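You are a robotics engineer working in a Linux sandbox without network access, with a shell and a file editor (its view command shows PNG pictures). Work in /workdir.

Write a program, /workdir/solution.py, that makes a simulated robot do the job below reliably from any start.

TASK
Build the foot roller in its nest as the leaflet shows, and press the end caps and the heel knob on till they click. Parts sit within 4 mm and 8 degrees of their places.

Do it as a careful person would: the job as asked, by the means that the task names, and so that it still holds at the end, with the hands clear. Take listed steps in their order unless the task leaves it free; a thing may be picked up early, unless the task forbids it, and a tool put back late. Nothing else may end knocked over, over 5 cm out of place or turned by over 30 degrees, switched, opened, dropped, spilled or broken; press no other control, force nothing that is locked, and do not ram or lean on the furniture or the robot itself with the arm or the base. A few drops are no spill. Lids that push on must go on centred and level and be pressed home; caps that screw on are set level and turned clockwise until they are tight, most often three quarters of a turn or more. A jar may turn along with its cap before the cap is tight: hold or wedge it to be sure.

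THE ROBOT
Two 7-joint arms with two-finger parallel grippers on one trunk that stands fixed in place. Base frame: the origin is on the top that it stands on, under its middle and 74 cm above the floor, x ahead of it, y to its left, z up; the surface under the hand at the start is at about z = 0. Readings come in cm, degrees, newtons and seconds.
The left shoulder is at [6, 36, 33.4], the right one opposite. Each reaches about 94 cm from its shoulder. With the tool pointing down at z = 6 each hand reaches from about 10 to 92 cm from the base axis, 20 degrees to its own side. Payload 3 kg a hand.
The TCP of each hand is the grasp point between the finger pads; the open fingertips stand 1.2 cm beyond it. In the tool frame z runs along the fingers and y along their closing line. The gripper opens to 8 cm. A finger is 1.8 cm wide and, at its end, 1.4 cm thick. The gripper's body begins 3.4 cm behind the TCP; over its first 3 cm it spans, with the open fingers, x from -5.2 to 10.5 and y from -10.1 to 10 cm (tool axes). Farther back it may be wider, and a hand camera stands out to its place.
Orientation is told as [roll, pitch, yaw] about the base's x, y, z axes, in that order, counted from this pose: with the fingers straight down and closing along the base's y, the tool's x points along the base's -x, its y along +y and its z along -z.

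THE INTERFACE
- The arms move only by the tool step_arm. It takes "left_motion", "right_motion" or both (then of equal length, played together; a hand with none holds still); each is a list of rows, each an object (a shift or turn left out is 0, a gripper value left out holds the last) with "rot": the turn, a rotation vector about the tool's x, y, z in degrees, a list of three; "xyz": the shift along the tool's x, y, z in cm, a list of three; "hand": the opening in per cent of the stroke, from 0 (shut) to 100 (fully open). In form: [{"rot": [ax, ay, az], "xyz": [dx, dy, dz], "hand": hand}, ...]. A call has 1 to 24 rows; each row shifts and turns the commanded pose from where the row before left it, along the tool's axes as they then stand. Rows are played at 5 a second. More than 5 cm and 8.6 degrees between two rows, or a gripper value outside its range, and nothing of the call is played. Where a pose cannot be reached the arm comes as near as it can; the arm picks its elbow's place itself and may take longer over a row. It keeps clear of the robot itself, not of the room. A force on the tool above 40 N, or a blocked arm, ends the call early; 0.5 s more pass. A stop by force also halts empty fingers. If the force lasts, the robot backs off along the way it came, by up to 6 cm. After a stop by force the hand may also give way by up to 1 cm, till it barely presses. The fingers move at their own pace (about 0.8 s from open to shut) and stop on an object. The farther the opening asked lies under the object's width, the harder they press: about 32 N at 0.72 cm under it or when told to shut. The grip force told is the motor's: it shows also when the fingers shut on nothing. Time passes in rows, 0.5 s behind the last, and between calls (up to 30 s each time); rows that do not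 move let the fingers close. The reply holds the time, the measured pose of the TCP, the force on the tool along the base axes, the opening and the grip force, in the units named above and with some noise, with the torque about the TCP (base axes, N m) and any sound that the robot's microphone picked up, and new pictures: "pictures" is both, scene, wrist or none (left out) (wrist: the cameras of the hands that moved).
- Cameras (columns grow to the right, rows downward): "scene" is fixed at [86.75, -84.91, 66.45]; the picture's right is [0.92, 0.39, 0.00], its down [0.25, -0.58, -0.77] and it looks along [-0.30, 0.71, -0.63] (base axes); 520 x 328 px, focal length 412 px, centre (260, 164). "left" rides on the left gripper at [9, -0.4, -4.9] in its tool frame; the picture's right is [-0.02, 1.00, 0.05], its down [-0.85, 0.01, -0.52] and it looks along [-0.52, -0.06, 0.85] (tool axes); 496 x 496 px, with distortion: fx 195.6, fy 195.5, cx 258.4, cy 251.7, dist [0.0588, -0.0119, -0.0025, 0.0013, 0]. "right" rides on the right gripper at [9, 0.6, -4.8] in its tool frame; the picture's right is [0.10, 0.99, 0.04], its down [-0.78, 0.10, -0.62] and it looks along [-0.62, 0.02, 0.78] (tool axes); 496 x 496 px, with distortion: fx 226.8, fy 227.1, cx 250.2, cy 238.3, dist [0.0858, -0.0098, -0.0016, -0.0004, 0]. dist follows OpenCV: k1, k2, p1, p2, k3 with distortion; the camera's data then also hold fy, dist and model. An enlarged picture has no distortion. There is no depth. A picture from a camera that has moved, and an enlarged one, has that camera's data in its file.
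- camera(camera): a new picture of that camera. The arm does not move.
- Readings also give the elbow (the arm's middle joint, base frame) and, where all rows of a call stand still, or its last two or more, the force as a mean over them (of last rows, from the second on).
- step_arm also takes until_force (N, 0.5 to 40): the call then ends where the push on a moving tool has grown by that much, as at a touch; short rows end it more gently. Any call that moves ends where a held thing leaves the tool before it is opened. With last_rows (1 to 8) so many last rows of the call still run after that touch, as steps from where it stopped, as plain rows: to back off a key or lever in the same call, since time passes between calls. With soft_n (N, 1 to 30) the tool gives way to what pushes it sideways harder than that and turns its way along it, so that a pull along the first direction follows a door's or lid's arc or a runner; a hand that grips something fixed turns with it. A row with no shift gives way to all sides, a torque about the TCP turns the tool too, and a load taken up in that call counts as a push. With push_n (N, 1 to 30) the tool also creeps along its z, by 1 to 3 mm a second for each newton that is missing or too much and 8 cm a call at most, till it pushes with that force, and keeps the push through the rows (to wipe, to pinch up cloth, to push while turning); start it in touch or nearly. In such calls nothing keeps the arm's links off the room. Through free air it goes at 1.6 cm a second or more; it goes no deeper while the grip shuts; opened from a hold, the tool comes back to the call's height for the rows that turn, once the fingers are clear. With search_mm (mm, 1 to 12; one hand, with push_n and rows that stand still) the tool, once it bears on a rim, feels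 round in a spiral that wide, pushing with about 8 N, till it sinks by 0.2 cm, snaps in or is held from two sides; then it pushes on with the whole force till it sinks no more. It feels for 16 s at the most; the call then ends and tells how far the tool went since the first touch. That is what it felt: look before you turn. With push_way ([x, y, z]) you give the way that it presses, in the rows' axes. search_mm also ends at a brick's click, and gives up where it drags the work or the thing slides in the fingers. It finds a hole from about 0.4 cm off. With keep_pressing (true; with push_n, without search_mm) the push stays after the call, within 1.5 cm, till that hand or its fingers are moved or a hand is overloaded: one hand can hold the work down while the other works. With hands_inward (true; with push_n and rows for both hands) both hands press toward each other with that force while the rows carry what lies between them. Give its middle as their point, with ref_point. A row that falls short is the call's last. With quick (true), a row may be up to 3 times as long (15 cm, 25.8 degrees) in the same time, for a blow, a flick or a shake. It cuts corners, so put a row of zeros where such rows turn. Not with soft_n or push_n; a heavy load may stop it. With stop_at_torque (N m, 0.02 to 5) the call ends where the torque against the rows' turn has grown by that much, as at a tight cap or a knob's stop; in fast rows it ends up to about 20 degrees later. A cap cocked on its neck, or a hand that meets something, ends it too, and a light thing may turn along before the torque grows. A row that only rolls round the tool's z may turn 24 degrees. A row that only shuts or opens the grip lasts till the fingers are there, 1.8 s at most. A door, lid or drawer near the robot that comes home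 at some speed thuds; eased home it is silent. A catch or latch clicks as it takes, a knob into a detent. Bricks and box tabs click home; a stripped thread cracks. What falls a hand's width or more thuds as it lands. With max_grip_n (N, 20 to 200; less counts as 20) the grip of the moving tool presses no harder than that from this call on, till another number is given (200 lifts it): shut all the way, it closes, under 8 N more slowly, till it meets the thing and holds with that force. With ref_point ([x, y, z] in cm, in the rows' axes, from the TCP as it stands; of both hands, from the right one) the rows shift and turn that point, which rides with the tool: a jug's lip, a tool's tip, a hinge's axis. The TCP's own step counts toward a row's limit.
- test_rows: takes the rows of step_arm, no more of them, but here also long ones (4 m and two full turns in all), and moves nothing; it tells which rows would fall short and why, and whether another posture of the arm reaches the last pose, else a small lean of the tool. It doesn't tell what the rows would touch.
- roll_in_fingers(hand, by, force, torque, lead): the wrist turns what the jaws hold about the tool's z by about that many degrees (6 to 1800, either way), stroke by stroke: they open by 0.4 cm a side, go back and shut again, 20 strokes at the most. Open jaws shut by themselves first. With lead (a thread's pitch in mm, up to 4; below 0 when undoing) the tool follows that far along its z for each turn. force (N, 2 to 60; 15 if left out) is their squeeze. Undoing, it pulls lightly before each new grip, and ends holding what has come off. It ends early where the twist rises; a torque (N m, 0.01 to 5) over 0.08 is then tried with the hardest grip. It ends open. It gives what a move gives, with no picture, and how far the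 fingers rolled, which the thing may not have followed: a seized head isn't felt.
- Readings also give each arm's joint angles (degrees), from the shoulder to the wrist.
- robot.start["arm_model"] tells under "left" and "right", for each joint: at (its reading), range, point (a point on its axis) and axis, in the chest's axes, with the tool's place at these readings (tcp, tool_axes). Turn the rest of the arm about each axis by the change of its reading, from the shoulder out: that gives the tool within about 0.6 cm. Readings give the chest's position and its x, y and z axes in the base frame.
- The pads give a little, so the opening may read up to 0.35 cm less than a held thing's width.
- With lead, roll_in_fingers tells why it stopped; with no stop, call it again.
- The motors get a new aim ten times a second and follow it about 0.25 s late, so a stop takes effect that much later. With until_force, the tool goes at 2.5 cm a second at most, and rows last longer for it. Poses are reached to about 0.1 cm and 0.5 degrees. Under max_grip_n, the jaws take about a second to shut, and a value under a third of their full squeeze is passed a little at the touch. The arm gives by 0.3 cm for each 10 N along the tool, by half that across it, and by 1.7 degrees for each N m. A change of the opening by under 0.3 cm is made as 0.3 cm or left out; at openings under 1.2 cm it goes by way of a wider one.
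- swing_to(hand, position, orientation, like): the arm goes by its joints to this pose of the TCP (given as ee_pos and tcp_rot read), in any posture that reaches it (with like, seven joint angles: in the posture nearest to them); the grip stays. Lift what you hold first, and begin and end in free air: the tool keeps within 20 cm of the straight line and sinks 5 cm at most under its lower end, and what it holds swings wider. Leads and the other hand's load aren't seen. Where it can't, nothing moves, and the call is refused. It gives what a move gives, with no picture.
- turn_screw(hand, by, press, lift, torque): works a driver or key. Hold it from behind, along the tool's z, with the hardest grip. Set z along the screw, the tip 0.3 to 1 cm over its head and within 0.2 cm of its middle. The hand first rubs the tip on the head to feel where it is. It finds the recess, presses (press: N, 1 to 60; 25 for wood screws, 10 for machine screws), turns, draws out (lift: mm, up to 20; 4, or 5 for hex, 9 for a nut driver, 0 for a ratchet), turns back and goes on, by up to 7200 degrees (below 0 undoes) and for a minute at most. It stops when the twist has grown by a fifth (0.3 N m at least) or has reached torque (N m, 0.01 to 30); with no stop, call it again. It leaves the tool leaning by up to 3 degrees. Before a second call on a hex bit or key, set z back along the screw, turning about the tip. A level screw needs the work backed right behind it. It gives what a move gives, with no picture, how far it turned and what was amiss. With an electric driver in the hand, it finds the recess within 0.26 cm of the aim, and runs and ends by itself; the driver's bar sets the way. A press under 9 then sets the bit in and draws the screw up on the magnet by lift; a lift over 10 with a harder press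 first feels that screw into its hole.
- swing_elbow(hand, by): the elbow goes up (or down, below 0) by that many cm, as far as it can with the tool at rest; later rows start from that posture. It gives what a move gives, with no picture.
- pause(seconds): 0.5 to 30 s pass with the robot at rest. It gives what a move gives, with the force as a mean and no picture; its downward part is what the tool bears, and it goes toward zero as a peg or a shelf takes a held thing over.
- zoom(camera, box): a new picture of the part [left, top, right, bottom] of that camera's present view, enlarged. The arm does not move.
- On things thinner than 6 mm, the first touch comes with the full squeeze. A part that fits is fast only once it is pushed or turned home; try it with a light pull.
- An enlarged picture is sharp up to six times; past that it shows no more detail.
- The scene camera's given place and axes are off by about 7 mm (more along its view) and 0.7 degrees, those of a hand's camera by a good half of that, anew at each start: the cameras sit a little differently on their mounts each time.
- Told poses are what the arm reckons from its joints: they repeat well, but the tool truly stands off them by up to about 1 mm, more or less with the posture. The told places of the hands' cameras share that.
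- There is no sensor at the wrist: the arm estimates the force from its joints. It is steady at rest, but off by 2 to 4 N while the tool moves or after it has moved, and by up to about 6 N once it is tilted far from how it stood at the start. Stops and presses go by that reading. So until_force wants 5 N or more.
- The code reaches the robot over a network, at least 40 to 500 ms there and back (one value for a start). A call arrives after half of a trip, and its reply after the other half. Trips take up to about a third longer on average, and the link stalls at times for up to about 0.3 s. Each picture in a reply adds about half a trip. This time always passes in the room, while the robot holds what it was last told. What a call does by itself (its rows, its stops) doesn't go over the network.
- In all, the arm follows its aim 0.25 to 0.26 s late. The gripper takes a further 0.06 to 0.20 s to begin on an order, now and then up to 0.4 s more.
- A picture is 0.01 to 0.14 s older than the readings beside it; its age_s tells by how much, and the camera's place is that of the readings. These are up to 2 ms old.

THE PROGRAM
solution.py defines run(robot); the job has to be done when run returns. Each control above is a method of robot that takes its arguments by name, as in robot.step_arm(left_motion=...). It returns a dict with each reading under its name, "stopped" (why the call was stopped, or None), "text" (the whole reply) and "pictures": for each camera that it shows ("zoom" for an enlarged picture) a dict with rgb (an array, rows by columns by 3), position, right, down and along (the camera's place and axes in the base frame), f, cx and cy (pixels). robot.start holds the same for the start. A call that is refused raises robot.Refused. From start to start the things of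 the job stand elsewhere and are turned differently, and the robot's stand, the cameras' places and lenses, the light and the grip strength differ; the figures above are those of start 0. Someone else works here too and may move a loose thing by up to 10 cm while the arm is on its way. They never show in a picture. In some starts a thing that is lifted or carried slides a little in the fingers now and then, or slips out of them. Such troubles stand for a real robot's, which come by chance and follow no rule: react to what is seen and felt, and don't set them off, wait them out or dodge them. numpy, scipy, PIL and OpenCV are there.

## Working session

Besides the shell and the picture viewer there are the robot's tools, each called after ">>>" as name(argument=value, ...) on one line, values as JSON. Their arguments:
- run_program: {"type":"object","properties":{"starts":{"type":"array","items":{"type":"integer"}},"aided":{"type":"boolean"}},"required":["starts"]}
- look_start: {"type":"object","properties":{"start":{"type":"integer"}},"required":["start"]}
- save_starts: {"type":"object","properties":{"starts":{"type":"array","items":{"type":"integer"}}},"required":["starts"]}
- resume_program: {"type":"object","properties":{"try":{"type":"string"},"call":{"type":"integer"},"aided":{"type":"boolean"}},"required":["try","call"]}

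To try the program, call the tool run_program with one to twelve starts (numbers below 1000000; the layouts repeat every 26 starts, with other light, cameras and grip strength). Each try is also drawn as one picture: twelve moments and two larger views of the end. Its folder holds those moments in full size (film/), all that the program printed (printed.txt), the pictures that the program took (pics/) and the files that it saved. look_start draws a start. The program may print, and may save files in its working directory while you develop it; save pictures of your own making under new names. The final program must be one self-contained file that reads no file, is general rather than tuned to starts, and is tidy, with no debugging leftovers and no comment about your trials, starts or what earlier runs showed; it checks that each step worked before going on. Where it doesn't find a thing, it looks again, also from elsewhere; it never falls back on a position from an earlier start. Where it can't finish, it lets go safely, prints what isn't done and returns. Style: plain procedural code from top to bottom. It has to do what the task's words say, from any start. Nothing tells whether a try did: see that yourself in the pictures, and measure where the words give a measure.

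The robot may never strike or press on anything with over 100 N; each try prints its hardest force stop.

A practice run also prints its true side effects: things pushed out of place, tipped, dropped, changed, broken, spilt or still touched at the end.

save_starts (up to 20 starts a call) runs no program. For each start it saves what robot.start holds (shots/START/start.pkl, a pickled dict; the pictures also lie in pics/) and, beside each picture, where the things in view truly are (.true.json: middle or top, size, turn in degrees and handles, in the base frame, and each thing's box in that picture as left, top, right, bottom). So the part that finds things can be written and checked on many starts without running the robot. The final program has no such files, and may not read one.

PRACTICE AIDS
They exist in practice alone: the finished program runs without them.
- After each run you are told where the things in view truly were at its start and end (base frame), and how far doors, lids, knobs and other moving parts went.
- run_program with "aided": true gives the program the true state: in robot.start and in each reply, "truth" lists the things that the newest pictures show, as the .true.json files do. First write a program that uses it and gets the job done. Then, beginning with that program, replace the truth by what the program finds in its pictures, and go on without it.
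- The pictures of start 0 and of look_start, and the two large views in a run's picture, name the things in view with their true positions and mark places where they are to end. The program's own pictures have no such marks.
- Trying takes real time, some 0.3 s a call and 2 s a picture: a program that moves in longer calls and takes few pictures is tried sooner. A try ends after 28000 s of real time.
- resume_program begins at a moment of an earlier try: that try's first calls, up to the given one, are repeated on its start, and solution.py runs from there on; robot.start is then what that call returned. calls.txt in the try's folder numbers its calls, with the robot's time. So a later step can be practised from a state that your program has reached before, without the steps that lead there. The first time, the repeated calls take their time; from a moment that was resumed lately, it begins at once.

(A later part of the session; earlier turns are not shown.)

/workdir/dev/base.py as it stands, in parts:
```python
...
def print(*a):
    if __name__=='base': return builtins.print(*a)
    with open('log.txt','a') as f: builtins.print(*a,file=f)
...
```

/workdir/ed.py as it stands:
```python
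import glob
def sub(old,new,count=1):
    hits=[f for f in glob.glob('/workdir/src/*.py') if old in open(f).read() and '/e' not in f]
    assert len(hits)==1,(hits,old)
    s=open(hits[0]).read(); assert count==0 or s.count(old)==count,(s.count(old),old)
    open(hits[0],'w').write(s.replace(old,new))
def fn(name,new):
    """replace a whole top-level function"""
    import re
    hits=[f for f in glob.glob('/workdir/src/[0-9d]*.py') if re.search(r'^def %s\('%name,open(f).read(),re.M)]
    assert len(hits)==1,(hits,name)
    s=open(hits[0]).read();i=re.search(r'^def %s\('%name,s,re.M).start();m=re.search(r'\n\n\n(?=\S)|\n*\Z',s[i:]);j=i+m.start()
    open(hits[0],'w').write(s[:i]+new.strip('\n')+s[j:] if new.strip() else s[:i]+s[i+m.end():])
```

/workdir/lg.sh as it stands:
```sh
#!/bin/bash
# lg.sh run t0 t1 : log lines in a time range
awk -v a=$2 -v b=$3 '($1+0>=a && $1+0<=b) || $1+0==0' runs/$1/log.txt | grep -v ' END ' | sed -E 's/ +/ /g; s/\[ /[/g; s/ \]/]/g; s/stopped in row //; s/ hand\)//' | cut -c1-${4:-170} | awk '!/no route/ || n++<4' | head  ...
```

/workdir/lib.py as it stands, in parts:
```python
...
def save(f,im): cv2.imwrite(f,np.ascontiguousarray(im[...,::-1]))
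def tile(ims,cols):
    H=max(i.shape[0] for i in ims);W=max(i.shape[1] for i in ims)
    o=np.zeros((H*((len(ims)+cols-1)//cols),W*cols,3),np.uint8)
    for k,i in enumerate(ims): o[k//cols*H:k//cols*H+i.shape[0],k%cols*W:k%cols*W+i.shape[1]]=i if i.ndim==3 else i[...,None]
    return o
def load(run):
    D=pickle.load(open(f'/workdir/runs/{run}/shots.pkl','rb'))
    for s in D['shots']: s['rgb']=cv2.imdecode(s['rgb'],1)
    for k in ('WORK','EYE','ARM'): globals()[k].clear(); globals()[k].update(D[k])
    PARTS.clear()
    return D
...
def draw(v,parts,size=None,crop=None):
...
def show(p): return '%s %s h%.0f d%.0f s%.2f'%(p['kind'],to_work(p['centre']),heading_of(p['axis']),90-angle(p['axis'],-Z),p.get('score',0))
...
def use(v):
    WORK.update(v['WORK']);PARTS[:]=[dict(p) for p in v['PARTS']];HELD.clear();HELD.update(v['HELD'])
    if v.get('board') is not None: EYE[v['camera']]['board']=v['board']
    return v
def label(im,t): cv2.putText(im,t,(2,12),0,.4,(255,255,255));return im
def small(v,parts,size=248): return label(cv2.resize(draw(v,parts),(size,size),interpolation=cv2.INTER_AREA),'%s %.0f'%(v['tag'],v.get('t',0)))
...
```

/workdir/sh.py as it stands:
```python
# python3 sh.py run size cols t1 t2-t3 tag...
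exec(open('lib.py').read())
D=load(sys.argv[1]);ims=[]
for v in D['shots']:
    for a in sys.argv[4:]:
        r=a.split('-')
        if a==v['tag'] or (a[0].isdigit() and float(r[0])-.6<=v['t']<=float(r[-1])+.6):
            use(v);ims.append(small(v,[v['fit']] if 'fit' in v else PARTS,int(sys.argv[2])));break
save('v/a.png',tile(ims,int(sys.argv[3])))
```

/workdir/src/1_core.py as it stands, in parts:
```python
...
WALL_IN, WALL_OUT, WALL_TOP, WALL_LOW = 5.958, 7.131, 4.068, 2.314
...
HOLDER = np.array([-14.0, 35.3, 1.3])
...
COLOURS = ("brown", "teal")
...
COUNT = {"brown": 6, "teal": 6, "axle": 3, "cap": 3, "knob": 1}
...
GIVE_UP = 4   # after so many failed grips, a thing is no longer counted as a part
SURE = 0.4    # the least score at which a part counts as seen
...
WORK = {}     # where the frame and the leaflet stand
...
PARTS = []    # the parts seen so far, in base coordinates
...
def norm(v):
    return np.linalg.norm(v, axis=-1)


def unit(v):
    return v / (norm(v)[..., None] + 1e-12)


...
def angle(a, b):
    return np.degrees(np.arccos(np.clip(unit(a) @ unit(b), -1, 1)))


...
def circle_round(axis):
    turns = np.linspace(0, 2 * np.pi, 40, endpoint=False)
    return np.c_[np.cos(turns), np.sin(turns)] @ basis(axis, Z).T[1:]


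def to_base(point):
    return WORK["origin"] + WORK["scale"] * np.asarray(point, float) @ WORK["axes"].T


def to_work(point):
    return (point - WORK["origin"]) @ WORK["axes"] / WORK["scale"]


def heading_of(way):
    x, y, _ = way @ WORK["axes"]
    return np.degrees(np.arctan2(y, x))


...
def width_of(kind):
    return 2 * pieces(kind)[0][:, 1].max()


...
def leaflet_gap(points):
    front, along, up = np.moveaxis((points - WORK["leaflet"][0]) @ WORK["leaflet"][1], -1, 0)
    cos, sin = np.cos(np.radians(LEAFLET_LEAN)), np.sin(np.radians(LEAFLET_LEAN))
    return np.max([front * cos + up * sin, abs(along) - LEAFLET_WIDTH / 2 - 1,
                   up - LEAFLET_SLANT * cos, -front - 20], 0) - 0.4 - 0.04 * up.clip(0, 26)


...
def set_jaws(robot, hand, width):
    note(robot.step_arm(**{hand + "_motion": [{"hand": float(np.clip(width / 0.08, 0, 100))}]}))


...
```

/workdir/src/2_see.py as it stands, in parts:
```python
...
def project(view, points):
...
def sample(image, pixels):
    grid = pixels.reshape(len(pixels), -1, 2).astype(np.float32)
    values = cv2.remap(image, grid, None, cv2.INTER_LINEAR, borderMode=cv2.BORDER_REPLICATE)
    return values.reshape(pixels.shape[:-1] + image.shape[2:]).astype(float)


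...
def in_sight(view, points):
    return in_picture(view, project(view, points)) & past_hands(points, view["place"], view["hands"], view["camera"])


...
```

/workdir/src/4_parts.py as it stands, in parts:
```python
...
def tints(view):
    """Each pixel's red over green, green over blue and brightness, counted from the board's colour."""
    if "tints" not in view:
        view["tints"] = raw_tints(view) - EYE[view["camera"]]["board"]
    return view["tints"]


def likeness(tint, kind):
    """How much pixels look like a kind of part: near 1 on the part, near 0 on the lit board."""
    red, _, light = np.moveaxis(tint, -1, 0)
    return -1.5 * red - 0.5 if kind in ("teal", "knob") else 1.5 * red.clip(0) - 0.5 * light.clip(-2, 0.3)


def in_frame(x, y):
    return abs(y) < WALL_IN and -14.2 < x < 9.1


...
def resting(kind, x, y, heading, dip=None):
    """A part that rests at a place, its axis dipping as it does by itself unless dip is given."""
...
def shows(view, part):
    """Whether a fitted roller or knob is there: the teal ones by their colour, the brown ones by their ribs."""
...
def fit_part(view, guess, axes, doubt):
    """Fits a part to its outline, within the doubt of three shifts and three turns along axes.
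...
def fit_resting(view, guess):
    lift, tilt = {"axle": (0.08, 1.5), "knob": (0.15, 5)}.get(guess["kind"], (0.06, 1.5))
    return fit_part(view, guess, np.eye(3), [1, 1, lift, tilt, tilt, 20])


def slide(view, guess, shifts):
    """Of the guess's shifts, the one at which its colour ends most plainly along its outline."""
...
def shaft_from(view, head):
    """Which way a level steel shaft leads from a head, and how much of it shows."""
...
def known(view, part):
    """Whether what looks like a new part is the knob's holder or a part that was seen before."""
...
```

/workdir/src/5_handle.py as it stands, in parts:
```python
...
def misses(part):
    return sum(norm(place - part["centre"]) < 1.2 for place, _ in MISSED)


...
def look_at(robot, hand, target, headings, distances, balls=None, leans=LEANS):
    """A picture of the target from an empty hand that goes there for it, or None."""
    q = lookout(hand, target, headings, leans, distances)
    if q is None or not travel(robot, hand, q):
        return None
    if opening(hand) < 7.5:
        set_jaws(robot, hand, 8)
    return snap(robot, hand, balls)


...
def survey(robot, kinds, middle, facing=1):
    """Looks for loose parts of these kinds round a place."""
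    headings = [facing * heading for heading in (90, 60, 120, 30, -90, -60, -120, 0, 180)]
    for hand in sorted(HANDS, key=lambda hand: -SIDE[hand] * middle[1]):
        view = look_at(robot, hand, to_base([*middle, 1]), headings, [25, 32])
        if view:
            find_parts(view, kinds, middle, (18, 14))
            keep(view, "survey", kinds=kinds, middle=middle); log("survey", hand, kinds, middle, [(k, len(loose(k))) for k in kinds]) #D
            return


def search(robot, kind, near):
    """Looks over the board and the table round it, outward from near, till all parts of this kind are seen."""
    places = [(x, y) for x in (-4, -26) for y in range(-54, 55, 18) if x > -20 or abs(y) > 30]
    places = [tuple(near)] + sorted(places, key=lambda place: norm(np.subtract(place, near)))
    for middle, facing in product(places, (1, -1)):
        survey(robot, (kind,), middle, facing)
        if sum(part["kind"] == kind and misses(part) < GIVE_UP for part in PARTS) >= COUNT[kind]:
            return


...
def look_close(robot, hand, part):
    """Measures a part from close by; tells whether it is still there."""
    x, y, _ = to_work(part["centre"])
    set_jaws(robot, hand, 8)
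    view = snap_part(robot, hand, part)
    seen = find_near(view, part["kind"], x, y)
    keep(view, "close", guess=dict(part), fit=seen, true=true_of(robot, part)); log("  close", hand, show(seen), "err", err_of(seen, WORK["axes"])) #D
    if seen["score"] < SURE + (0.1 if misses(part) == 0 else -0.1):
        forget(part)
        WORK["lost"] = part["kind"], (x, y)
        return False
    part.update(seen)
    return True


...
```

```bash
cd /workdir && f(){ ./lg.sh $1 $2 $3 140 400 | grep -v "touch\|posture\|refit\|glide off\|swung\|  grip\|inspect" | sed -E "s/np.float64//g; s/\('(left|right)', \[[^]]*\],/(\1/; s/([0-9]\.[0-9])[0-9]{3,}/\1/g" | head -n $4; echo; }; f 032_start53 720 935 22; f 032_start63 225 800 36; f 032_start59 655 1000 22
```

```text
 724.0 DROP brown [5.63 5.28 7.3]
 750.6 LOST right brown [6.13 4.2 7.53]
 769.3 survey left ('brown',) ((6.1), (4.1)) [('brown', 4)]
 779.9 survey left ('brown',) ((6.1), (4.1)) [('brown', 5)]
 779.9 SEARCHED brown 29 unknown: []
 779.9 fetch brown [2.87 4.39 2.75] h89 d-0 s0.74 (right [0.0, 0.0, -1.0], 4.67) None 0.53
 802.4 close right brown [2.97 4.52 2.79] h88 d-0 s0.74 err [-0.07 0.05 -0.17 -1.67 90.]
 808.8 grip 3.2 3.27 32.6 [-1.1 -1.4 2.1] [-0. 0.11 -0.01]
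 822.6 lowered 4.31 [6.05 4.37 6.04] [-0.2 -0.5 -0.3]
 826.2 lowered 4.21 [6.01 4.19 6.06] [-0.5 -0.9 0.7]
 829.7 lowered 4.11 [5.98 4.08 6.07] [-0.9 -0.8 0.8]
 833.2 lowered 4.01 [6. 4.07 6.07] [0.1 -1.4 0.8]
 836.9 lowered 3.91 [5.99 3.88 6.07] [-0.3 -0.7 1.3]
 840.4 lowered 3.81 [5.98 3.77 6.07] [-0.7 -0.9 1.]
 843.9 lowered 3.71 [6.04 3.76 6.07] [-1. -0.1 1.4]
 860.5 let go brown [2. 15. 1.67] h90 d-0 s0.93
 872.4 review right ['brown [5.98 4.52 2.8] h90 d0 s0.00']
 888.2 review left ['brown [6.01 4.55 2.77] h90 d0 s0.00']
 933.2 cpu 40.54

 225.2 DROP brown [6. 1.96 7.46]
 253.3 LOST right brown [5.99 4.02 7.45]
 279.0 survey left ('brown',) ((5.9), (4.0)) [('brown', 6)]
 279.0 SEARCHED brown 26 unknown: []
 279.0 fetch brown [5.94 -1.46 2.76] h0 d0 s0.57 (right [0.0, 0.0, -1.0], 4.7) None 0.55
 303.8 close right brown [5.89 -1.51 2.7] h89 d0 s0.71 err [-0.14 -0.11 -0.11 0.24 90.]
 303.8 fetch brown [5.89 -1.51 2.7] h89 d0 s0.71 (right [0.0, 0.0, -1.0], 4.7) None 0.61
 313.1 close right brown [6.03 -1.42 2.74] h90 d-0 s0.87 err [-0. -0.03 -0.06 0.4 90.]
 321.7 grip 3.23 3.3 31.3 [-0.8 -2.7 1.5] [0.03 0.02 -0.07]
 335.5 DROP brown [6.02 3.86 6.94]
 365.7 LOST right brown [6.04 3.93 7.31]
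 391.6 survey left ('brown',) ((6.0), (3.9)) [('brown', 6)]
 391.6 SEARCHED brown 26 unknown: []
 391.6 fetch brown [5.74 3.25 2.75] h134 d-0 s0.66 None None 1.69
 391.6 fetch brown [5.74 3.25 2.75] h134 d-0 s0.66 None None 1.72
 391.6 fetch brown [-7.25 -19.42 1.72] h89 d0 s0.90 None None 296.91
 391.6 fetch brown [-0.6 -27.41 1.72] h87 d-0 s0.83 None None 275.62
 391.6 fetch brown [6.18 -31.23 1.72] h89 d-0 s0.60 None None 305.76
 391.6 fetch brown [-13.98 -26.9 1.73] h91 d0 s0.93 None None 304.94
 391.6 fetch brown [-7.38 -31.16 1.72] h91 d-0 s0.58 None None 309.92
 391.6 fetch teal [-14.11 -19.87 1.69] h91 d0 s0.89 (left [0.0, 0.0, -1.0], 4.62) [2. 15. 1.8] 3.04
 435.3 close left teal [-14.26 -19.79 1.7] h91 d-0 s0.83 err [-0.09 -0. -0.08 0.67 90.]
 443.6 grip 3.28 3.22 31.2 [-1.2 0. 0.5] [-0.04 -0.03 -0.01]
 461.8 let go teal [2.04 14.98 1.68] h90 d0 s0.78
 463.7 fetch brown [5.74 3.25 2.75] h134 d-0 s0.66 None None 1.89
 463.7 fetch brown [5.74 3.25 2.75] h134 d-0 s0.66 None None 1.88
 463.7 fetch brown [-7.25 -19.42 1.72] h89 d0 s0.90 None None 245.32
 463.7 fetch brown [-0.6 -27.41 1.72] h87 d-0 s0.83 None None 249.29
 463.7 fetch brown [6.18 -31.23 1.72] h89 d-0 s0.60 None None 251.8
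 463.7 fetch brown [-13.98 -26.9 1.73] h91 d0 s0.93 None None 244.01
 463.7 fetch brown [-7.38 -31.16 1.72] h91 d-0 s0.58 None None 233.03
 463.7 fetch teal [-7.32 -24.92 1.7] h86 d-0 s0.88 (left [0.0, 0.0, -1.0], 4.62) [2. 22. 1.8] 1.58
 499.9 close left teal [-7.42 -24.77 1.7] h88 d0 s0.83 err [-0.14 -0.01 -0.07 0.85 90.]
 508.0 grip 3.25 3.22 30.9 [-1.4 -0.1 -0.1] [-0.01 0.05 -0.03]
 526.1 let go teal [1.99 21.88 1.69] h90 d0 s0.75
 528.0 fetch brown [5.74 3.25 2.75] h134 d-0 s0.66 None None 1.41

 655.9 DROP teal [-1.41 1.71 7.51]
 688.8 LOST right teal [0.11 4.13 7.56]
 718.1 survey left ('teal',) ((0.1), (4.1)) [('teal', 4)]
 718.1 SEARCHED teal 29 unknown: []
 718.1 fetch teal [-3.08 -2.1 2.72] h114 d-0 s0.49 (right [0.0, 0.0, -1.0], 4.71) None 0.51
 743.9 close right teal [-2.64 -1.55 2.69] h125 d-0 s0.52 err [-0.06 0.38 -0.43 -47.42 154.]
 752.8 grip 3.38 3.31 38.4 [2.6 -2.2 1.2] [-0. 0.05 0.01]
 763.8 DROP teal [-0.53 2.85 7.15]
 795.2 LOST right teal [0.01 4. 7.52]
 821.2 survey left ('teal',) ((0.0), (4.0)) [('teal', 4)]
 821.2 SEARCHED teal 26 unknown: []
 821.2 fetch teal [2.85 2.21 2.72] h3 d1 s0.53 (right [0.0, 0.0, -1.0], 4.01) None 0.52
 846.3 close right teal [2.69 2.17 2.72] h70 d-0 s0.45 err [0.13 -0.1 -0.59 -44.6 60.]
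 871.5 survey left ('teal',) ((2.8), (2.2)) [('teal', 4)]
 871.5 SEARCHED teal 25 unknown: [('fluted teal ', [2.6, 2.3, 3.3], 60)]
 871.5 fetch teal [3.15 2.17 2.71] h5 d0 s0.54 (right [0.0, 0.0, -1.0], 3.56) None 0.57
 896.7 close right teal [3.1 2.16 2.71] h-3 d0 s0.39 err [0.54 -0.1 -0.6 62.75 60.]
 905.1 grip 3.38 3.31 38.3 [2.8 -1.6 0.7] [-0.03 -0.05 0.]
 933.8 lowered 4.01 [-0.01 3.98 5.43] [1.1 -2. -0.3]
 941.0 lowered 3.66 [0.01 3.68 5.22] [2.5 -3.1 0.3]
 948.8 lowered 3.31 [0.06 3.29 3.14] [3. -1.6 1.4]
 952.3 let go teal [0.03 3.53 3.15] h-90 d-0 s0.70
```

```bash
cd /workdir && cat > /tmp/t.py <<'EOF'
exec(open('lib.py').read())
ims=[]
for r,ts in (('032_start53',(779.9,)),('032_start59',(718,821,1180,1597)),('032_start62',(231,798,974))):
    D=load(r)
    for t in ts:
        v=[v for v in D['shots'] if v['tag']=='survey' and v['t']<t+.5 and abs(v['middle'][1])<9][-1];use(v)
        ims.append(label(draw(v,[p for p in PARTS if not p.get('fitted')],340,(to_base([0,2,2]),13)),'%s %d'%(r[-2:],v['t'])))
save('v/a.png',tile(ims,4))
EOF
rm -f v/a.png; python3 /tmp/t.py
```

```text
(no output)
```

View /workdir/v/a.png

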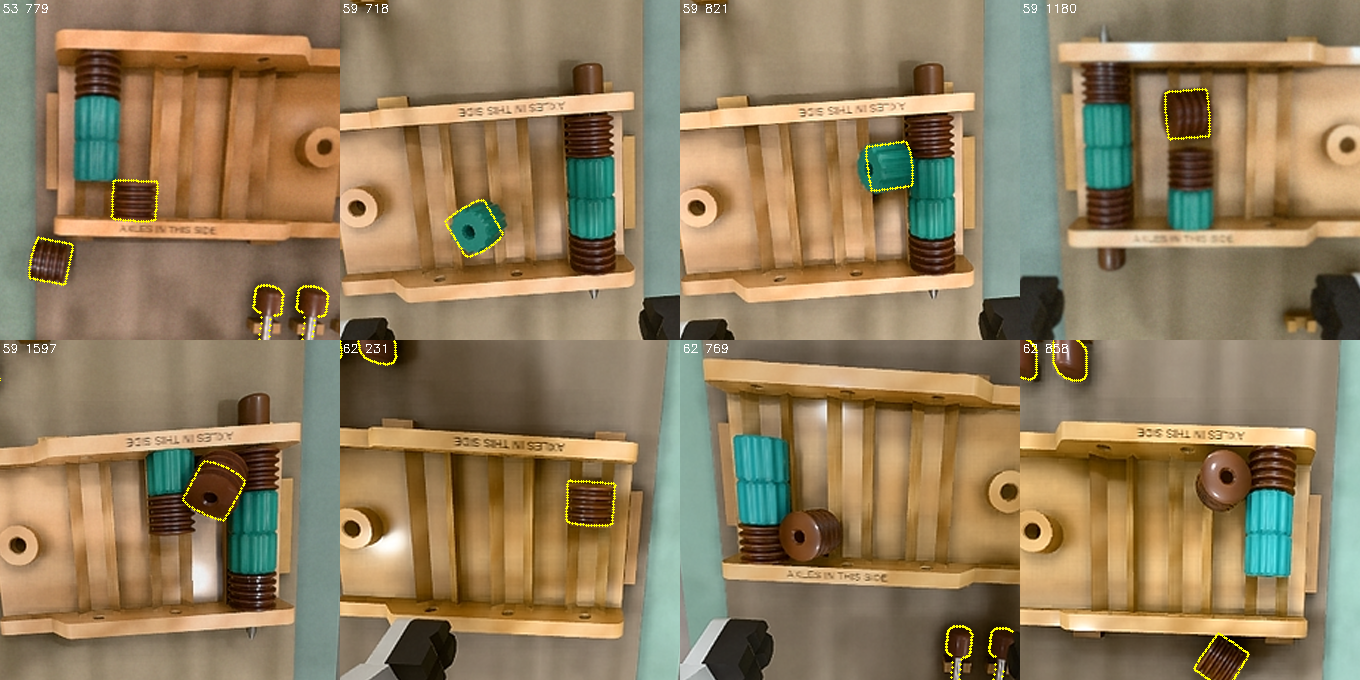

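```bash
cd /workdir && cat > f.sh <<'EOF'
#!/bin/bash
# f.sh run t0 t1 lines : compact log
./lg.sh $1 $2 $3 150 2000 | grep -v "touch\|posture\|refit\|glide off\|swung\|press\|${5:-zzz}" | sed -E "s/np.float64//g; s/\('(left|right)', \[[^]]*\],/(\1/; s/([0-9]\.[0-9])[0-9]{3,}/\1/g" | head -n $4
EOF
chmod +x f.sh; ./f.sh 032_start53 140 725 52 "  grip\|inspect"
```

```text
 151.6 close right brown [6.26 -19.88 1.74] h90 d-0 s0.90 err [0.02 -0.09 -0.01 -0.08 90.]
 158.7 grip 3.24 3.27 32.4 [-0.7 0. 0.6] [0.02 -0.06 -0.03]
 175.3 lowered 4.01 [6. 3.88 2.88] [-0.7 -0.4 0.2]
 179.6 let go brown [6.03 4.55 2.92] h-90 d-0 s0.94
 181.4 fetch teal [-0.54 -19.85 1.7] h90 d-2 s0.86 (right [0.0, 0.0, -1.0], 4.6) None 0.55
 193.5 close right teal [-0.57 -19.84 1.68] h90 d0 s0.83 err [-0.03 0.06 -0.06 0.5 90.]
 199.9 grip 3.24 3.2 32.3 [-1. 0.4 1.3] [0.03 -0.01 -0.01]
 216.3 lowered 1.12 [6.01 0.99 2.89] [-0.9 -0.5 0.6]
 220.6 let go teal [5.99 1.74 2.87] h-90 d0 s0.83
 222.2 fetch teal [6.28 -25.71 1.68] h89 d0 s0.93 (right [0.0, 0.0, -1.0], 4.6) None 0.58
 232.9 close right teal [6.23 -25.68 1.66] h89 d0 s0.82 err [-0.05 0.02 -0.06 0.4 90.]
 239.4 grip 3.24 3.2 32.3 [0.5 -0.1 1.9] [-0.06 -0. 0.03]
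 256.4 lowered -1.78 [5.93 -1.78 2.91] [-1.4 0.7 0.8]
 259.8 let go teal [6.02 -1.36 2.98] h-90 d0 s0.87
 268.9 closed up [-0.04 0.01 -0.] [-1.63 -5.97 0.3]
 271.3 fetch brown [-7.1 -16.96 1.72] h77 d-0 s0.72 (right [0.0, 0.0, -1.0], 4.67) None 0.64
 281.9 close right brown [-7.07 -16.82 1.74] h77 d0 s0.88 err [-0. -0.03 -0. 0.06 90.]
 288.6 grip 3.2 3.27 31.8 [-1.5 -0.2 0.9] [0.01 -0.03 -0.07]
 304.6 lowered -4.37 [6.02 -4.35 2.95] [-0.4 -1.5 0.9]
 305.6 let go brown [6.02 -4.35 2.95] h-90 d0 s0.91
 310.8 review right ['brown [5.99 4.52 2.73] h90 d0 s0.00']
 327.8 review left ['brown [6.03 4.53 2.75] h90 d0 s0.00']
 327.8 fetch brown [-14.06 -19.95 1.73] h89 d-1 s0.68 (right [0.0, 0.0, -1.0], 4.67) None 0.56
 345.5 close right brown [-14.08 -19.9 1.73] h90 d-0 s0.91 err [0.02 -0.03 -0.02 0.14 90.]
 352.2 grip 3.24 3.27 32.3 [-0.9 -1. 1.1] [0.08 0.01 0.07]
 366.6 lowered 4.31 [6.05 4.3 6.14] [-0.2 -0.3 2.3]
 370.0 lowered 4.21 [6.01 4.22 6.11] [-1.1 -1.1 1.8]
 373.5 lowered 4.11 [6.02 4.08 6.14] [-0.7 -0.2 0.9]
 376.9 lowered 4.01 [5.99 4.01 6.13] [-0.9 -0.5 1.1]
 380.3 lowered 3.91 [5.99 3.97 6.14] [-0.1 -0.7 1.5]
 383.7 lowered 3.81 [6.04 3.78 6.14] [-1.6 -0.6 1.8]
 387.1 lowered 3.71 [6.01 3.7 6.13] [-0.9 -0.9 1.2]
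 404.0 let go brown [1.99 14.89 1.75] h90 d-0 s0.95
 405.6 fetch brown [1.99 14.89 1.75] h90 d-0 s0.95 (right [0.0, 0.0, -1.0], 4.67) None 0.52
 408.5 close right brown [2.26 14.78 1.72] h90 d0 s0.90 err [0.02 -0. -0.01 0.18 90.]
 415.6 grip 3.24 3.27 31.6 [-2. -0.4 1.7] [0.05 -0.01 -0.03]
 429.3 lowered 4.31 [5.97 4.3 6.13] [-0.9 -0.6 1.6]
 432.7 lowered 4.21 [6.03 4.19 6.14] [-0.6 -0.8 0.4]
 436.1 lowered 4.11 [5.99 4.11 6.1] [-0.7 -0.8 1.7]
 439.7 lowered 4.01 [6.05 4.09 6.11] [-1.2 -0.1 1.5]
 443.1 lowered 3.91 [5.98 3.87 6.11] [-2. -1.5 1.1]
 446.4 lowered 3.81 [6.01 3.83 6.12] [-1.1 -1.6 1.6]
 450.0 lowered 3.71 [6.02 3.7 6.1] [-0.8 -0.2 0.9]
 467.2 let go brown [2.03 14.97 1.69] h90 d0 s0.95
 468.9 fetch brown [2.03 14.97 1.69] h90 d0 s0.95 (right [0.0, 0.0, -1.0], 4.67) None 0.55
 471.8 close right brown [1.99 14.91 1.72] h91 d0 s0.90 err [-0. -0.07 -0.01 0.56 90.]
 478.5 grip 3.24 3.27 32.0 [-1.3 -0.6 0.6] [0.01 0.04 -0.02]
 492.3 lowered 4.31 [6.11 4.33 6.1] [-1.6 -0.8 1.9]
 495.8 lowered 4.21 [5.96 4.21 6.08] [-1.2 -0.2 1.5]
 499.2 lowered 4.11 [5.99 4.13 6.11] [-1.7 -0.1 0.8]
 502.6 lowered 4.01 [6.01 4. 6.1] [-0.3 -1.2 0.9]
 506.0 lowered 3.91 [5.93 3.9 6.12] [-1.8 -1.3 1.7]
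```

```bash
cd /workdir && rm -f v/a.png; python3 sh.py 032_start53 330 4 200-215 240-255 290-311 | tail -3; python3 - <<'EOF'
exec(open('/workdir/lib.py').read())
D=load('032_start53');ims=[small(use(v),[],330) for v in D['shots'] if v['tag']=='refit' and 190<v['t']<312]
save('/workdir/v/a.png',tile(ims,4))
EOF
```

```text
(no output)
```

View /workdir/v/a.png

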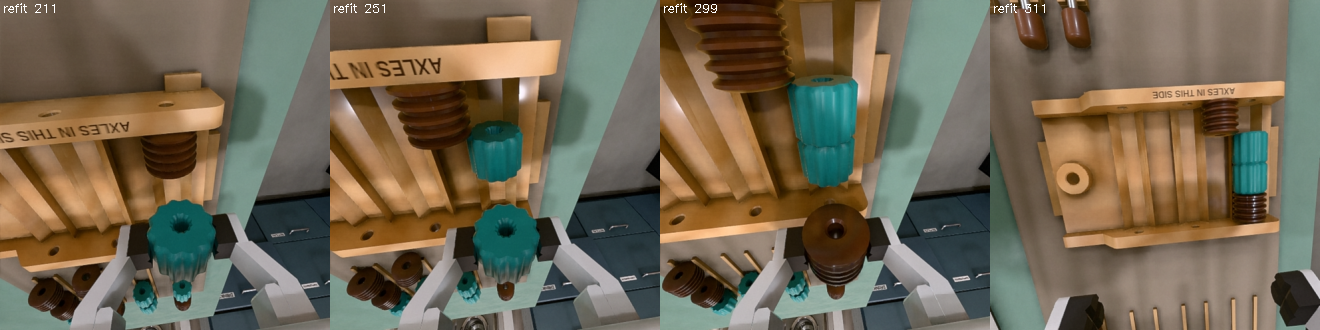

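```bash
cd /workdir && awk '$2>=210 && $2<=234' runs/032_start53/calls.txt | tr '\n' ';'; ./lg.sh 032_start53 210 223; cat > solution.py <<'EOF'
def run(robot):
    for i in range(3):
        r=robot.camera(camera='scene')
        print(r['t'] if 't' in r else '',[(t['name'][:8],t['centre']) for t in r['truth'] if t['centre'][2]>2.5])
        robot.pause(seconds=5)
EOF
```

```text
119 210.7 s step_arm;120 210.8 s zoom;121 211.0 s zoom;122 211.9 s step_arm;123 216.3 s step_arm;124 218.7 s step_arm;125 219.6 s step_arm;126 220.6 s step_arm;127 222.2 s step_arm;128 223.0 s test_rows;129 227.4 s step_arm;130 227.5 s test_rows;131 231.7 s step_arm;132 232.9 s step_arm;133 233.0 s zoom; 210.7 inspect teal 0.83 [-0.16 0.01 -0.04] [-0. 0. 2.5] guess err [-0. 0. 0.07 -0.5 90.] 3.24
 210.7 refit 0.99 [-0.02 0.05 0.02] -0.1
 216.3 lowered 1.12 [6.01 0.99 2.89] [-0.9 -0.5 0.6]
 220.6 let go teal [5.99 1.74 2.87] h-90 d0 s0.83
 222.2 fetch teal [6.28 -25.71 1.68] h89 d0 s0.93 ('right', [-11, 35, 0, 109, 0, 36, -101], [0.0, 0.0, -1.0], 4.6) None 0.58
```

>>> resume_program(try="032_start53", call=127, aided=true)

```text
start 53: the program ran to its end; ended at 240 s after 6 calls; force stops 0; side effects: none; picture: runs/033_start53/film.png
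truly, at the start (base frame, cm): ribbed brown roller middle [67.9, -53.5, 2.0], turned 1.0 degrees; fluted teal roller middle [67.9, -47.9, 2.0], turned 0.0 degrees; fluted teal roller middle [61.5, -52.4, 2.0], turned 5.0 degrees; ribbed brown roller middle [67.7, -42.3, 2.0], turned 1.0 degrees; roller axle middle [52.0, -3.5, 1.5], turned -179.0 degrees; fluted teal roller middle [55.0, -48.2, 2.0], turned -179.0 degrees; ribbed brown roller middle [54.9, -39.6, 2.0], turned 168.0 degrees; ribbed brown roller middle [55.1, -53.8, 2.0], turned -179.0 degrees; fluted teal roller middle [61.3, -48.0, 2.0], turned 1.0 degrees; roller axle middle [48.3, -3.6, 1.5], turned -179.0 degrees; ribbed brown roller middle [48.4, -48.3, 2.0], turned -179.0 degrees; fluted teal roller middle [48.5, -53.9, 2.0], turned -179.0 degrees; fluted teal roller middle [61.2, -42.5, 2.0], turned 1.0 degrees; ribbed brown roller middle [48.1, -42.7, 2.0], turned 1.0 degrees; roller axle middle [42.4, -2.9, 1.0], turned 165.0 degrees; axle end cap middle [66.7, 10.8, 1.3], turned -179.0 degrees
truly, at the end (base frame, cm): ribbed brown roller middle [67.9, -53.5, 2.0], turned 1.0 degrees; fluted teal roller middle [67.9, -47.9, 2.0], turned 0.0 degrees; fluted teal roller middle [61.5, -52.4, 2.0], turned 5.0 degrees; ribbed brown roller middle [64.2, -18.9, 3.2], turned 1.0 degrees; roller axle middle [52.0, -3.5, 1.5], turned -179.0 degrees; fluted teal roller middle [55.0, -48.2, 2.0], turned -179.0 degrees; ribbed brown roller middle [54.9, -39.6, 2.0], turned 168.0 degrees; ribbed brown roller middle [55.1, -53.7, 2.0], turned -179.0 degrees; fluted teal roller middle [61.3, -48.0, 2.0], turned 1.0 degrees; roller axle middle [48.3, -3.5, 1.5], turned -179.0 degrees; ribbed brown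 roller middle [48.4, -48.3, 2.0], turned -179.0 degrees; fluted teal roller middle [48.5, -53.9, 2.0], turned -179.0 degrees; fluted teal roller middle [67.1, -21.7, 2.9], turned -179.0 degrees; ribbed brown roller middle [48.1, -42.7, 2.0], turned 1.0 degrees; roller axle middle [42.3, -2.9, 1.0], turned 165.0 degrees; axle end cap middle [66.7, 10.8, 1.3], turned -179.0 degrees
 [('ribbed b', [64.2, -18.9, 3.2]), ('fluted t', [67.1, -21.7, 2.9])]
 [('ribbed b', [64.2, -18.9, 3.2]), ('fluted t', [67.1, -21.7, 2.9])]
 [('ribbed b', [64.2, -18.9, 3.2]), ('fluted t', [67.1, -21.7, 2.9])]
```

>>> resume_program(try="032_start53", call=123, aided=true)

```text
start 53: the program ran to its end; ended at 234 s after 6 calls; force stops 0; side effects: fr roller is still touched; picture: runs/034_start53/film.png
truly, at the start (base frame, cm): ribbed brown roller middle [67.9, -53.5, 2.0], turned 1.0 degrees; fluted teal roller middle [67.9, -47.9, 2.0], turned 0.0 degrees; fluted teal roller middle [61.5, -52.4, 2.0], turned 5.0 degrees; ribbed brown roller middle [67.7, -42.3, 2.0], turned 1.0 degrees; roller axle middle [52.0, -3.5, 1.5], turned -179.0 degrees; fluted teal roller middle [55.0, -48.2, 2.0], turned -179.0 degrees; ribbed brown roller middle [54.9, -39.6, 2.0], turned 168.0 degrees; ribbed brown roller middle [55.1, -53.8, 2.0], turned -179.0 degrees; fluted teal roller middle [61.3, -48.0, 2.0], turned 1.0 degrees; roller axle middle [48.3, -3.6, 1.5], turned -179.0 degrees; ribbed brown roller middle [48.4, -48.3, 2.0], turned -179.0 degrees; fluted teal roller middle [48.5, -53.9, 2.0], turned -179.0 degrees; fluted teal roller middle [61.2, -42.5, 2.0], turned 1.0 degrees; ribbed brown roller middle [48.1, -42.7, 2.0], turned 1.0 degrees; roller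 axle middle [42.4, -2.9, 1.0], turned 165.0 degrees; axle end cap middle [66.7, 10.8, 1.3], turned -179.0 degrees
truly, at the end (base frame, cm): ribbed brown roller middle [67.9, -53.5, 2.0], turned 1.0 degrees; fluted teal roller middle [67.9, -47.9, 2.0], turned 0.0 degrees; fluted teal roller middle [61.5, -52.4, 2.0], turned 5.0 degrees; ribbed brown roller middle [67.1, -19.0, 3.0], turned -179.0 degrees; roller axle middle [52.0, -3.5, 1.5], turned -179.0 degrees; fluted teal roller middle [55.0, -48.2, 2.0], turned -179.0 degrees; ribbed brown roller middle [54.9, -39.6, 2.0], turned 168.0 degrees; ribbed brown roller middle [55.1, -53.8, 2.0], turned -179.0 degrees; fluted teal roller middle [61.3, -48.0, 2.0], turned 1.0 degrees; roller axle middle [48.3, -3.5, 1.5], turned -179.0 degrees; ribbed brown roller middle [48.4, -48.3, 2.0], turned -179.0 degrees; fluted teal roller middle [48.5, -53.9, 2.0], turned -179.0 degrees; fluted teal roller middle [67.1, -22.1, 3.2], turned -178.0 degrees; ribbed brown roller middle [48.1, -42.7, 2.0], turned 1.0 degrees; roller axle middle [42.4, -2.9, 1.0], turned 165.0 degrees; axle end cap middle [66.7, 10.8, 1.3], turned -179.0 degrees
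 [('ribbed b', [67.1, -19.0, 3.0]), ('fluted t', [67.1, -22.1, 3.1])]
 [('ribbed b', [67.1, -19.0, 3.0]), ('fluted t', [67.1, -22.1, 3.2])]
 [('ribbed b', [67.1, -19.0, 3.0]), ('fluted t', [67.1, -22.1, 3.2])]
```

>>> resume_program(try="032_start53", call=124, aided=true)

```text
start 53: the program ran to its end; ended at 236 s after 6 calls; force stops 0; side effects: fr roller is still touched; picture: runs/035_start53/film.png
truly, at the start (base frame, cm): ribbed brown roller middle [67.9, -53.5, 2.0], turned 1.0 degrees; fluted teal roller middle [67.9, -47.9, 2.0], turned 0.0 degrees; fluted teal roller middle [61.5, -52.4, 2.0], turned 5.0 degrees; ribbed brown roller middle [67.7, -42.3, 2.0], turned 1.0 degrees; roller axle middle [52.0, -3.5, 1.5], turned -179.0 degrees; fluted teal roller middle [55.0, -48.2, 2.0], turned -179.0 degrees; ribbed brown roller middle [54.9, -39.6, 2.0], turned 168.0 degrees; ribbed brown roller middle [55.1, -53.8, 2.0], turned -179.0 degrees; fluted teal roller middle [61.3, -48.0, 2.0], turned 1.0 degrees; roller axle middle [48.3, -3.6, 1.5], turned -179.0 degrees; ribbed brown roller middle [48.4, -48.3, 2.0], turned -179.0 degrees; fluted teal roller middle [48.5, -53.9, 2.0], turned -179.0 degrees; fluted teal roller middle [61.2, -42.5, 2.0], turned 1.0 degrees; ribbed brown roller middle [48.1, -42.7, 2.0], turned 1.0 degrees; roller axle middle [42.4, -2.9, 1.0], turned 165.0 degrees; axle end cap middle [66.7, 10.8, 1.3], turned -179.0 degrees
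truly, at the end (base frame, cm): ribbed brown roller middle [67.9, -53.5, 2.0], turned 1.0 degrees; fluted teal roller middle [67.9, -47.9, 2.0], turned 0.0 degrees; fluted teal roller middle [61.5, -52.4, 2.0], turned 5.0 degrees; ribbed brown roller middle [64.6, -18.8, 4.4], turned -2.0 degrees; roller axle middle [52.0, -3.4, 1.5], turned -179.0 degrees; fluted teal roller middle [55.0, -48.1, 2.0], turned -179.0 degrees; ribbed brown roller middle [54.9, -39.6, 2.0], turned 168.0 degrees; ribbed brown roller middle [55.1, -53.7, 2.0], turned -179.0 degrees; fluted teal roller middle [61.3, -48.0, 2.0], turned 1.0 degrees; ribbed brown roller middle [48.4, -48.3, 2.0], turned -179.0 degrees; fluted teal roller middle [48.5, -53.9, 2.0], turned -179.0 degrees; fluted teal roller middle [67.1, -21.6, 3.1], turned -174.0 degrees; ribbed brown roller middle [48.1, -42.7, 2.0], turned 1.0 degrees; axle end cap middle [66.7, 10.9, 1.3], turned -178.0 degrees; axle end cap middle [61.2, 9.1, 1.3], turned 0.0 degrees; axle end cap middle [55.6, 10.6, 1.3], turned 1.0 degrees
 [('ribbed b', [64.6, -18.9, 4.4]), ('fluted t', [67.1, -21.6, 3.1])]
 [('ribbed b', [64.6, -18.9, 4.4]), ('fluted t', [67.1, -21.6, 3.1])]
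 [('ribbed b', [64.6, -18.8, 4.4]), ('fluted t', [67.1, -21.6, 3.1])]
```

```bash
cd /workdir && cp -r src /tmp/src_before_stray && cat > /tmp/e.py <<'EOF'
from ed import *
sub('''    return abs(y) < WALL_IN and -14.2 < x < 9.1
''','''    return abs(y) < WALL_OUT and -14.2 < x < 9.1
''')
fn('find_near','''
def find_tumbled(view, kind, point, shifts):
    """A part that has fallen into the frame, where it may lie at any tilt, also on top of others."""
    sight, guesses = view["place"] - point, []
    stands = [(0, 90), (0, -90), *product(range(0, 180 if kind in COLOURS else 360, 30), range(-60, 61, 30))]
    for (heading, dip), lift in product(stands, (0, 1.5)):
        part = resting(kind, 0, 0, heading, dip)
        part["centre"] = point + sight * (part["centre"][2] + lift - point[2]) / sight[2]
        guesses.append(slide(view, part, shifts))
    guesses.sort(key=lambda part: -part["score"])
    fits = [fit_part(view, guess, np.eye(3), [1, 1, 0.3, 10, 10, 20]) for guess in guesses[:16]]
    return max(fits, key=lambda part: part["score"])


def find_near(view, kind, point):
    """The part of this kind that best explains the picture within 1.5 cm of a point."""
    x, y, _ = to_work(point)
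    shifts = np.array(list(product(np.arange(-1.5, 1.6, 0.15), np.arange(-1.5, 1.6, 0.15), [0])))
    if in_frame(x, y) and kind != "axle":
        return find_tumbled(view, kind, point, shifts)
    shape = "cap" if kind == "axle" else kind
    headings = range(0, 180 if kind in COLOURS else 360, 12 if kind == "knob" else 30)
    guesses = [resting(shape, x, y, heading) for heading in headings]
    if kind != "knob" or np.hypot(x - HOLDER[0], y - HOLDER[1]) < 2:
        guesses += [resting(shape, x, y, 0, dip) for dip in (90, -90)[:1 + (kind == "cap")]]
    guesses = sorted((slide(view, guess, shifts) for guess in guesses), key=lambda part: -part["score"])
    if kind == "axle":
        way, strength = shaft_from(view, guesses[0]["centre"])
        guess = slide(view, resting(kind, *to_work(guesses[0]["centre"])[:2], heading_of(way)), shifts / 3)
        return fit_resting(view, guess) if strength > 0.4 else dict(guess, score=0.0)
    fits = []
    for guess in guesses[:31 if kind == "knob" else 5]:
        x, y, _ = to_work(guess["centre"])
        fits.append(fit_resting(view, resting(kind, x, y, heading_of(guess["axis"]), 90 - angle(guess["axis"], -Z))))
    return max(fits, key=lambda part: part["score"] - (0.15 if kind in COLOURS else 0.04) * abs(part["axis"][2]))
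''')
fn('find_parts','''
def all_seen(kind):
    return sum(part["kind"] == kind and misses(part) < GIVE_UP for part in PARTS) >= COUNT[kind]


def blobs(view, kind, points):
    """Where, on a grid of points, the view shows patches of a kind's colour that belong to no known part."""
    like, cells = likeness(sample(tints(view), project(view, points)), kind).clip(0, 1.5), width_of(kind) / 0.2
    sights = unit(points - view["place"])
    for part in PARTS:
        like *= norm(np.cross(sights, part["centre"] - view["place"])) > 0.6 * width_of(part["kind"])
    blob = gaussian_filter(like, cells / 4) - gaussian_filter(like, cells * 0.8)
    seen = in_sight(view, points) & (to_work(points)[..., 0] < 14) & (leaflet_gap(points + Z) > 0)
    peaks = (blob == cv2.dilate(blob, np.ones((9, 9)))) & (blob > 0.12) & seen
    return points[peaks][np.argsort(-blob[peaks])[:14]]


def find_parts(view, kinds, middle, size):
    """Replaces what is known of the loose parts within size of middle by what the view shows.

    Two parts that touch show as one patch, so a second round looks at what the first has left over.
    """
    def within(part):
        rim = part["centre"] + 0.8 * circle_round(Z)
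        return (abs(to_work(part["centre"])[:2] - middle) < size).all() and in_sight(view, rim).all()

    PARTS[:] = [part for part in PARTS if part.get("fitted") or part["kind"] not in kinds or not within(part)]
    xs, ys = [np.arange(at - half - 3, at + half + 3, 0.2) for at, half in zip(middle, size)]
    grid = to_base(np.dstack(np.meshgrid(xs, ys, [1.4], indexing="ij")))
    for kind in chain(kinds, (kind for kind in kinds if not all_seen(kind))):
        found = [find_near(view, kind, point) for point in blobs(view, kind, grid)]
        for part in sorted(found, key=lambda part: -part["score"]):
            if part["score"] > SURE + 0.25 * all_seen(kind) and within(part) and not known(view, part):
                PARTS.append(part)
''')
sub('''        if sum(part["kind"] == kind and misses(part) < GIVE_UP for part in PARTS) >= COUNT[kind]:
''','''        if all_seen(kind):
''')
sub('''    x, y, _ = to_work(part["centre"])
    set_jaws(robot, hand, 8)
''','''    set_jaws(robot, hand, 8)
''')
sub('''find_near(view, part["kind"], x, y)''','''find_near(view, part["kind"], part["centre"])''')
sub('''WORK["lost"] = part["kind"], (x, y)''','''WORK["lost"] = part["kind"], to_work(part["centre"])[:2]''')
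EOF
PYTHONPATH=. python3 /tmp/e.py; cat > dev/t_stray.py <<'EOF'
exec(open('lib.py').read())
from multiprocessing import Pool
def one(r):
    D=load(r);out=[];ims=[];seen=[]
    for v in D['shots']:
        if v['tag']=='close' and v['true'] and in_frame(*to_work(v['guess']['centre'])[:2]):
            use(v);t=v['true'];key=(tuple(np.round(t['centre'])),v['camera'])
            if seen.count(key)>0: continue
            seen.append(key);t0=time.process_time();s=find_near(v,v['guess']['kind'],v['guess']['centre'])
            out.append('%s %d %s err %s true dip %d (%.1fs)'%(r[-2:],v['t'],show(s),(s['centre']-t['centre'])@WORK['axes'],t['tilt']-90,time.process_time()-t0));ims.append(small(v,[s],190))
    return out,ims
R=Pool(2).map(one,sys.argv[1:])
for o,_ in R: print('\n'.join(o))
save('v/a.png',tile([i for _,I in R for i in I],7))
EOF
rm -f v/a.png; python3 dev/t_stray.py 032_start59 032_start62 032_start53
```

```text
59 743 teal [-2.66 -1.7   2.91] h1 d61 s0.86 err [-0.08  0.22 -0.2 ] true dip 64 (0.5s)
59 846 teal [2.77 2.19 3.35] h-3 d29 s0.81 err [ 0.21 -0.08  0.04] true dip -30 (0.5s)
59 1209 brown [ 0.32 -2.51  3.02] h4 d-17 s0.61 err [ 0.02 -0.14 -0.16] true dip -24 (0.5s)
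62 253 brown [5.98 2.78 2.63] h92 d0 s0.73 err [-0.1   0.03 -0.16] true dip 0 (0.6s)
62 351 brown [6.03 4.06 2.76] h90 d2 s0.70 err [-0.1   0.12 -0.03] true dip 0 (0.6s)
62 997 brown [ 2.52 -0.61  3.01] h2 d-59 s0.91 err [ 0.08 -0.05 -0.21] true dip 64 (0.5s)
62 1585 teal [-0.33  1.38  3.12] h2 d-72 s0.92 err [-0.08  0.01  0.1 ] true dip -70 (0.5s)
53 802 brown [2.99 4.02 3.14] h89 d-14 s0.77 err [-0.05 -0.42  0.17] true dip 0 (0.5s)
```

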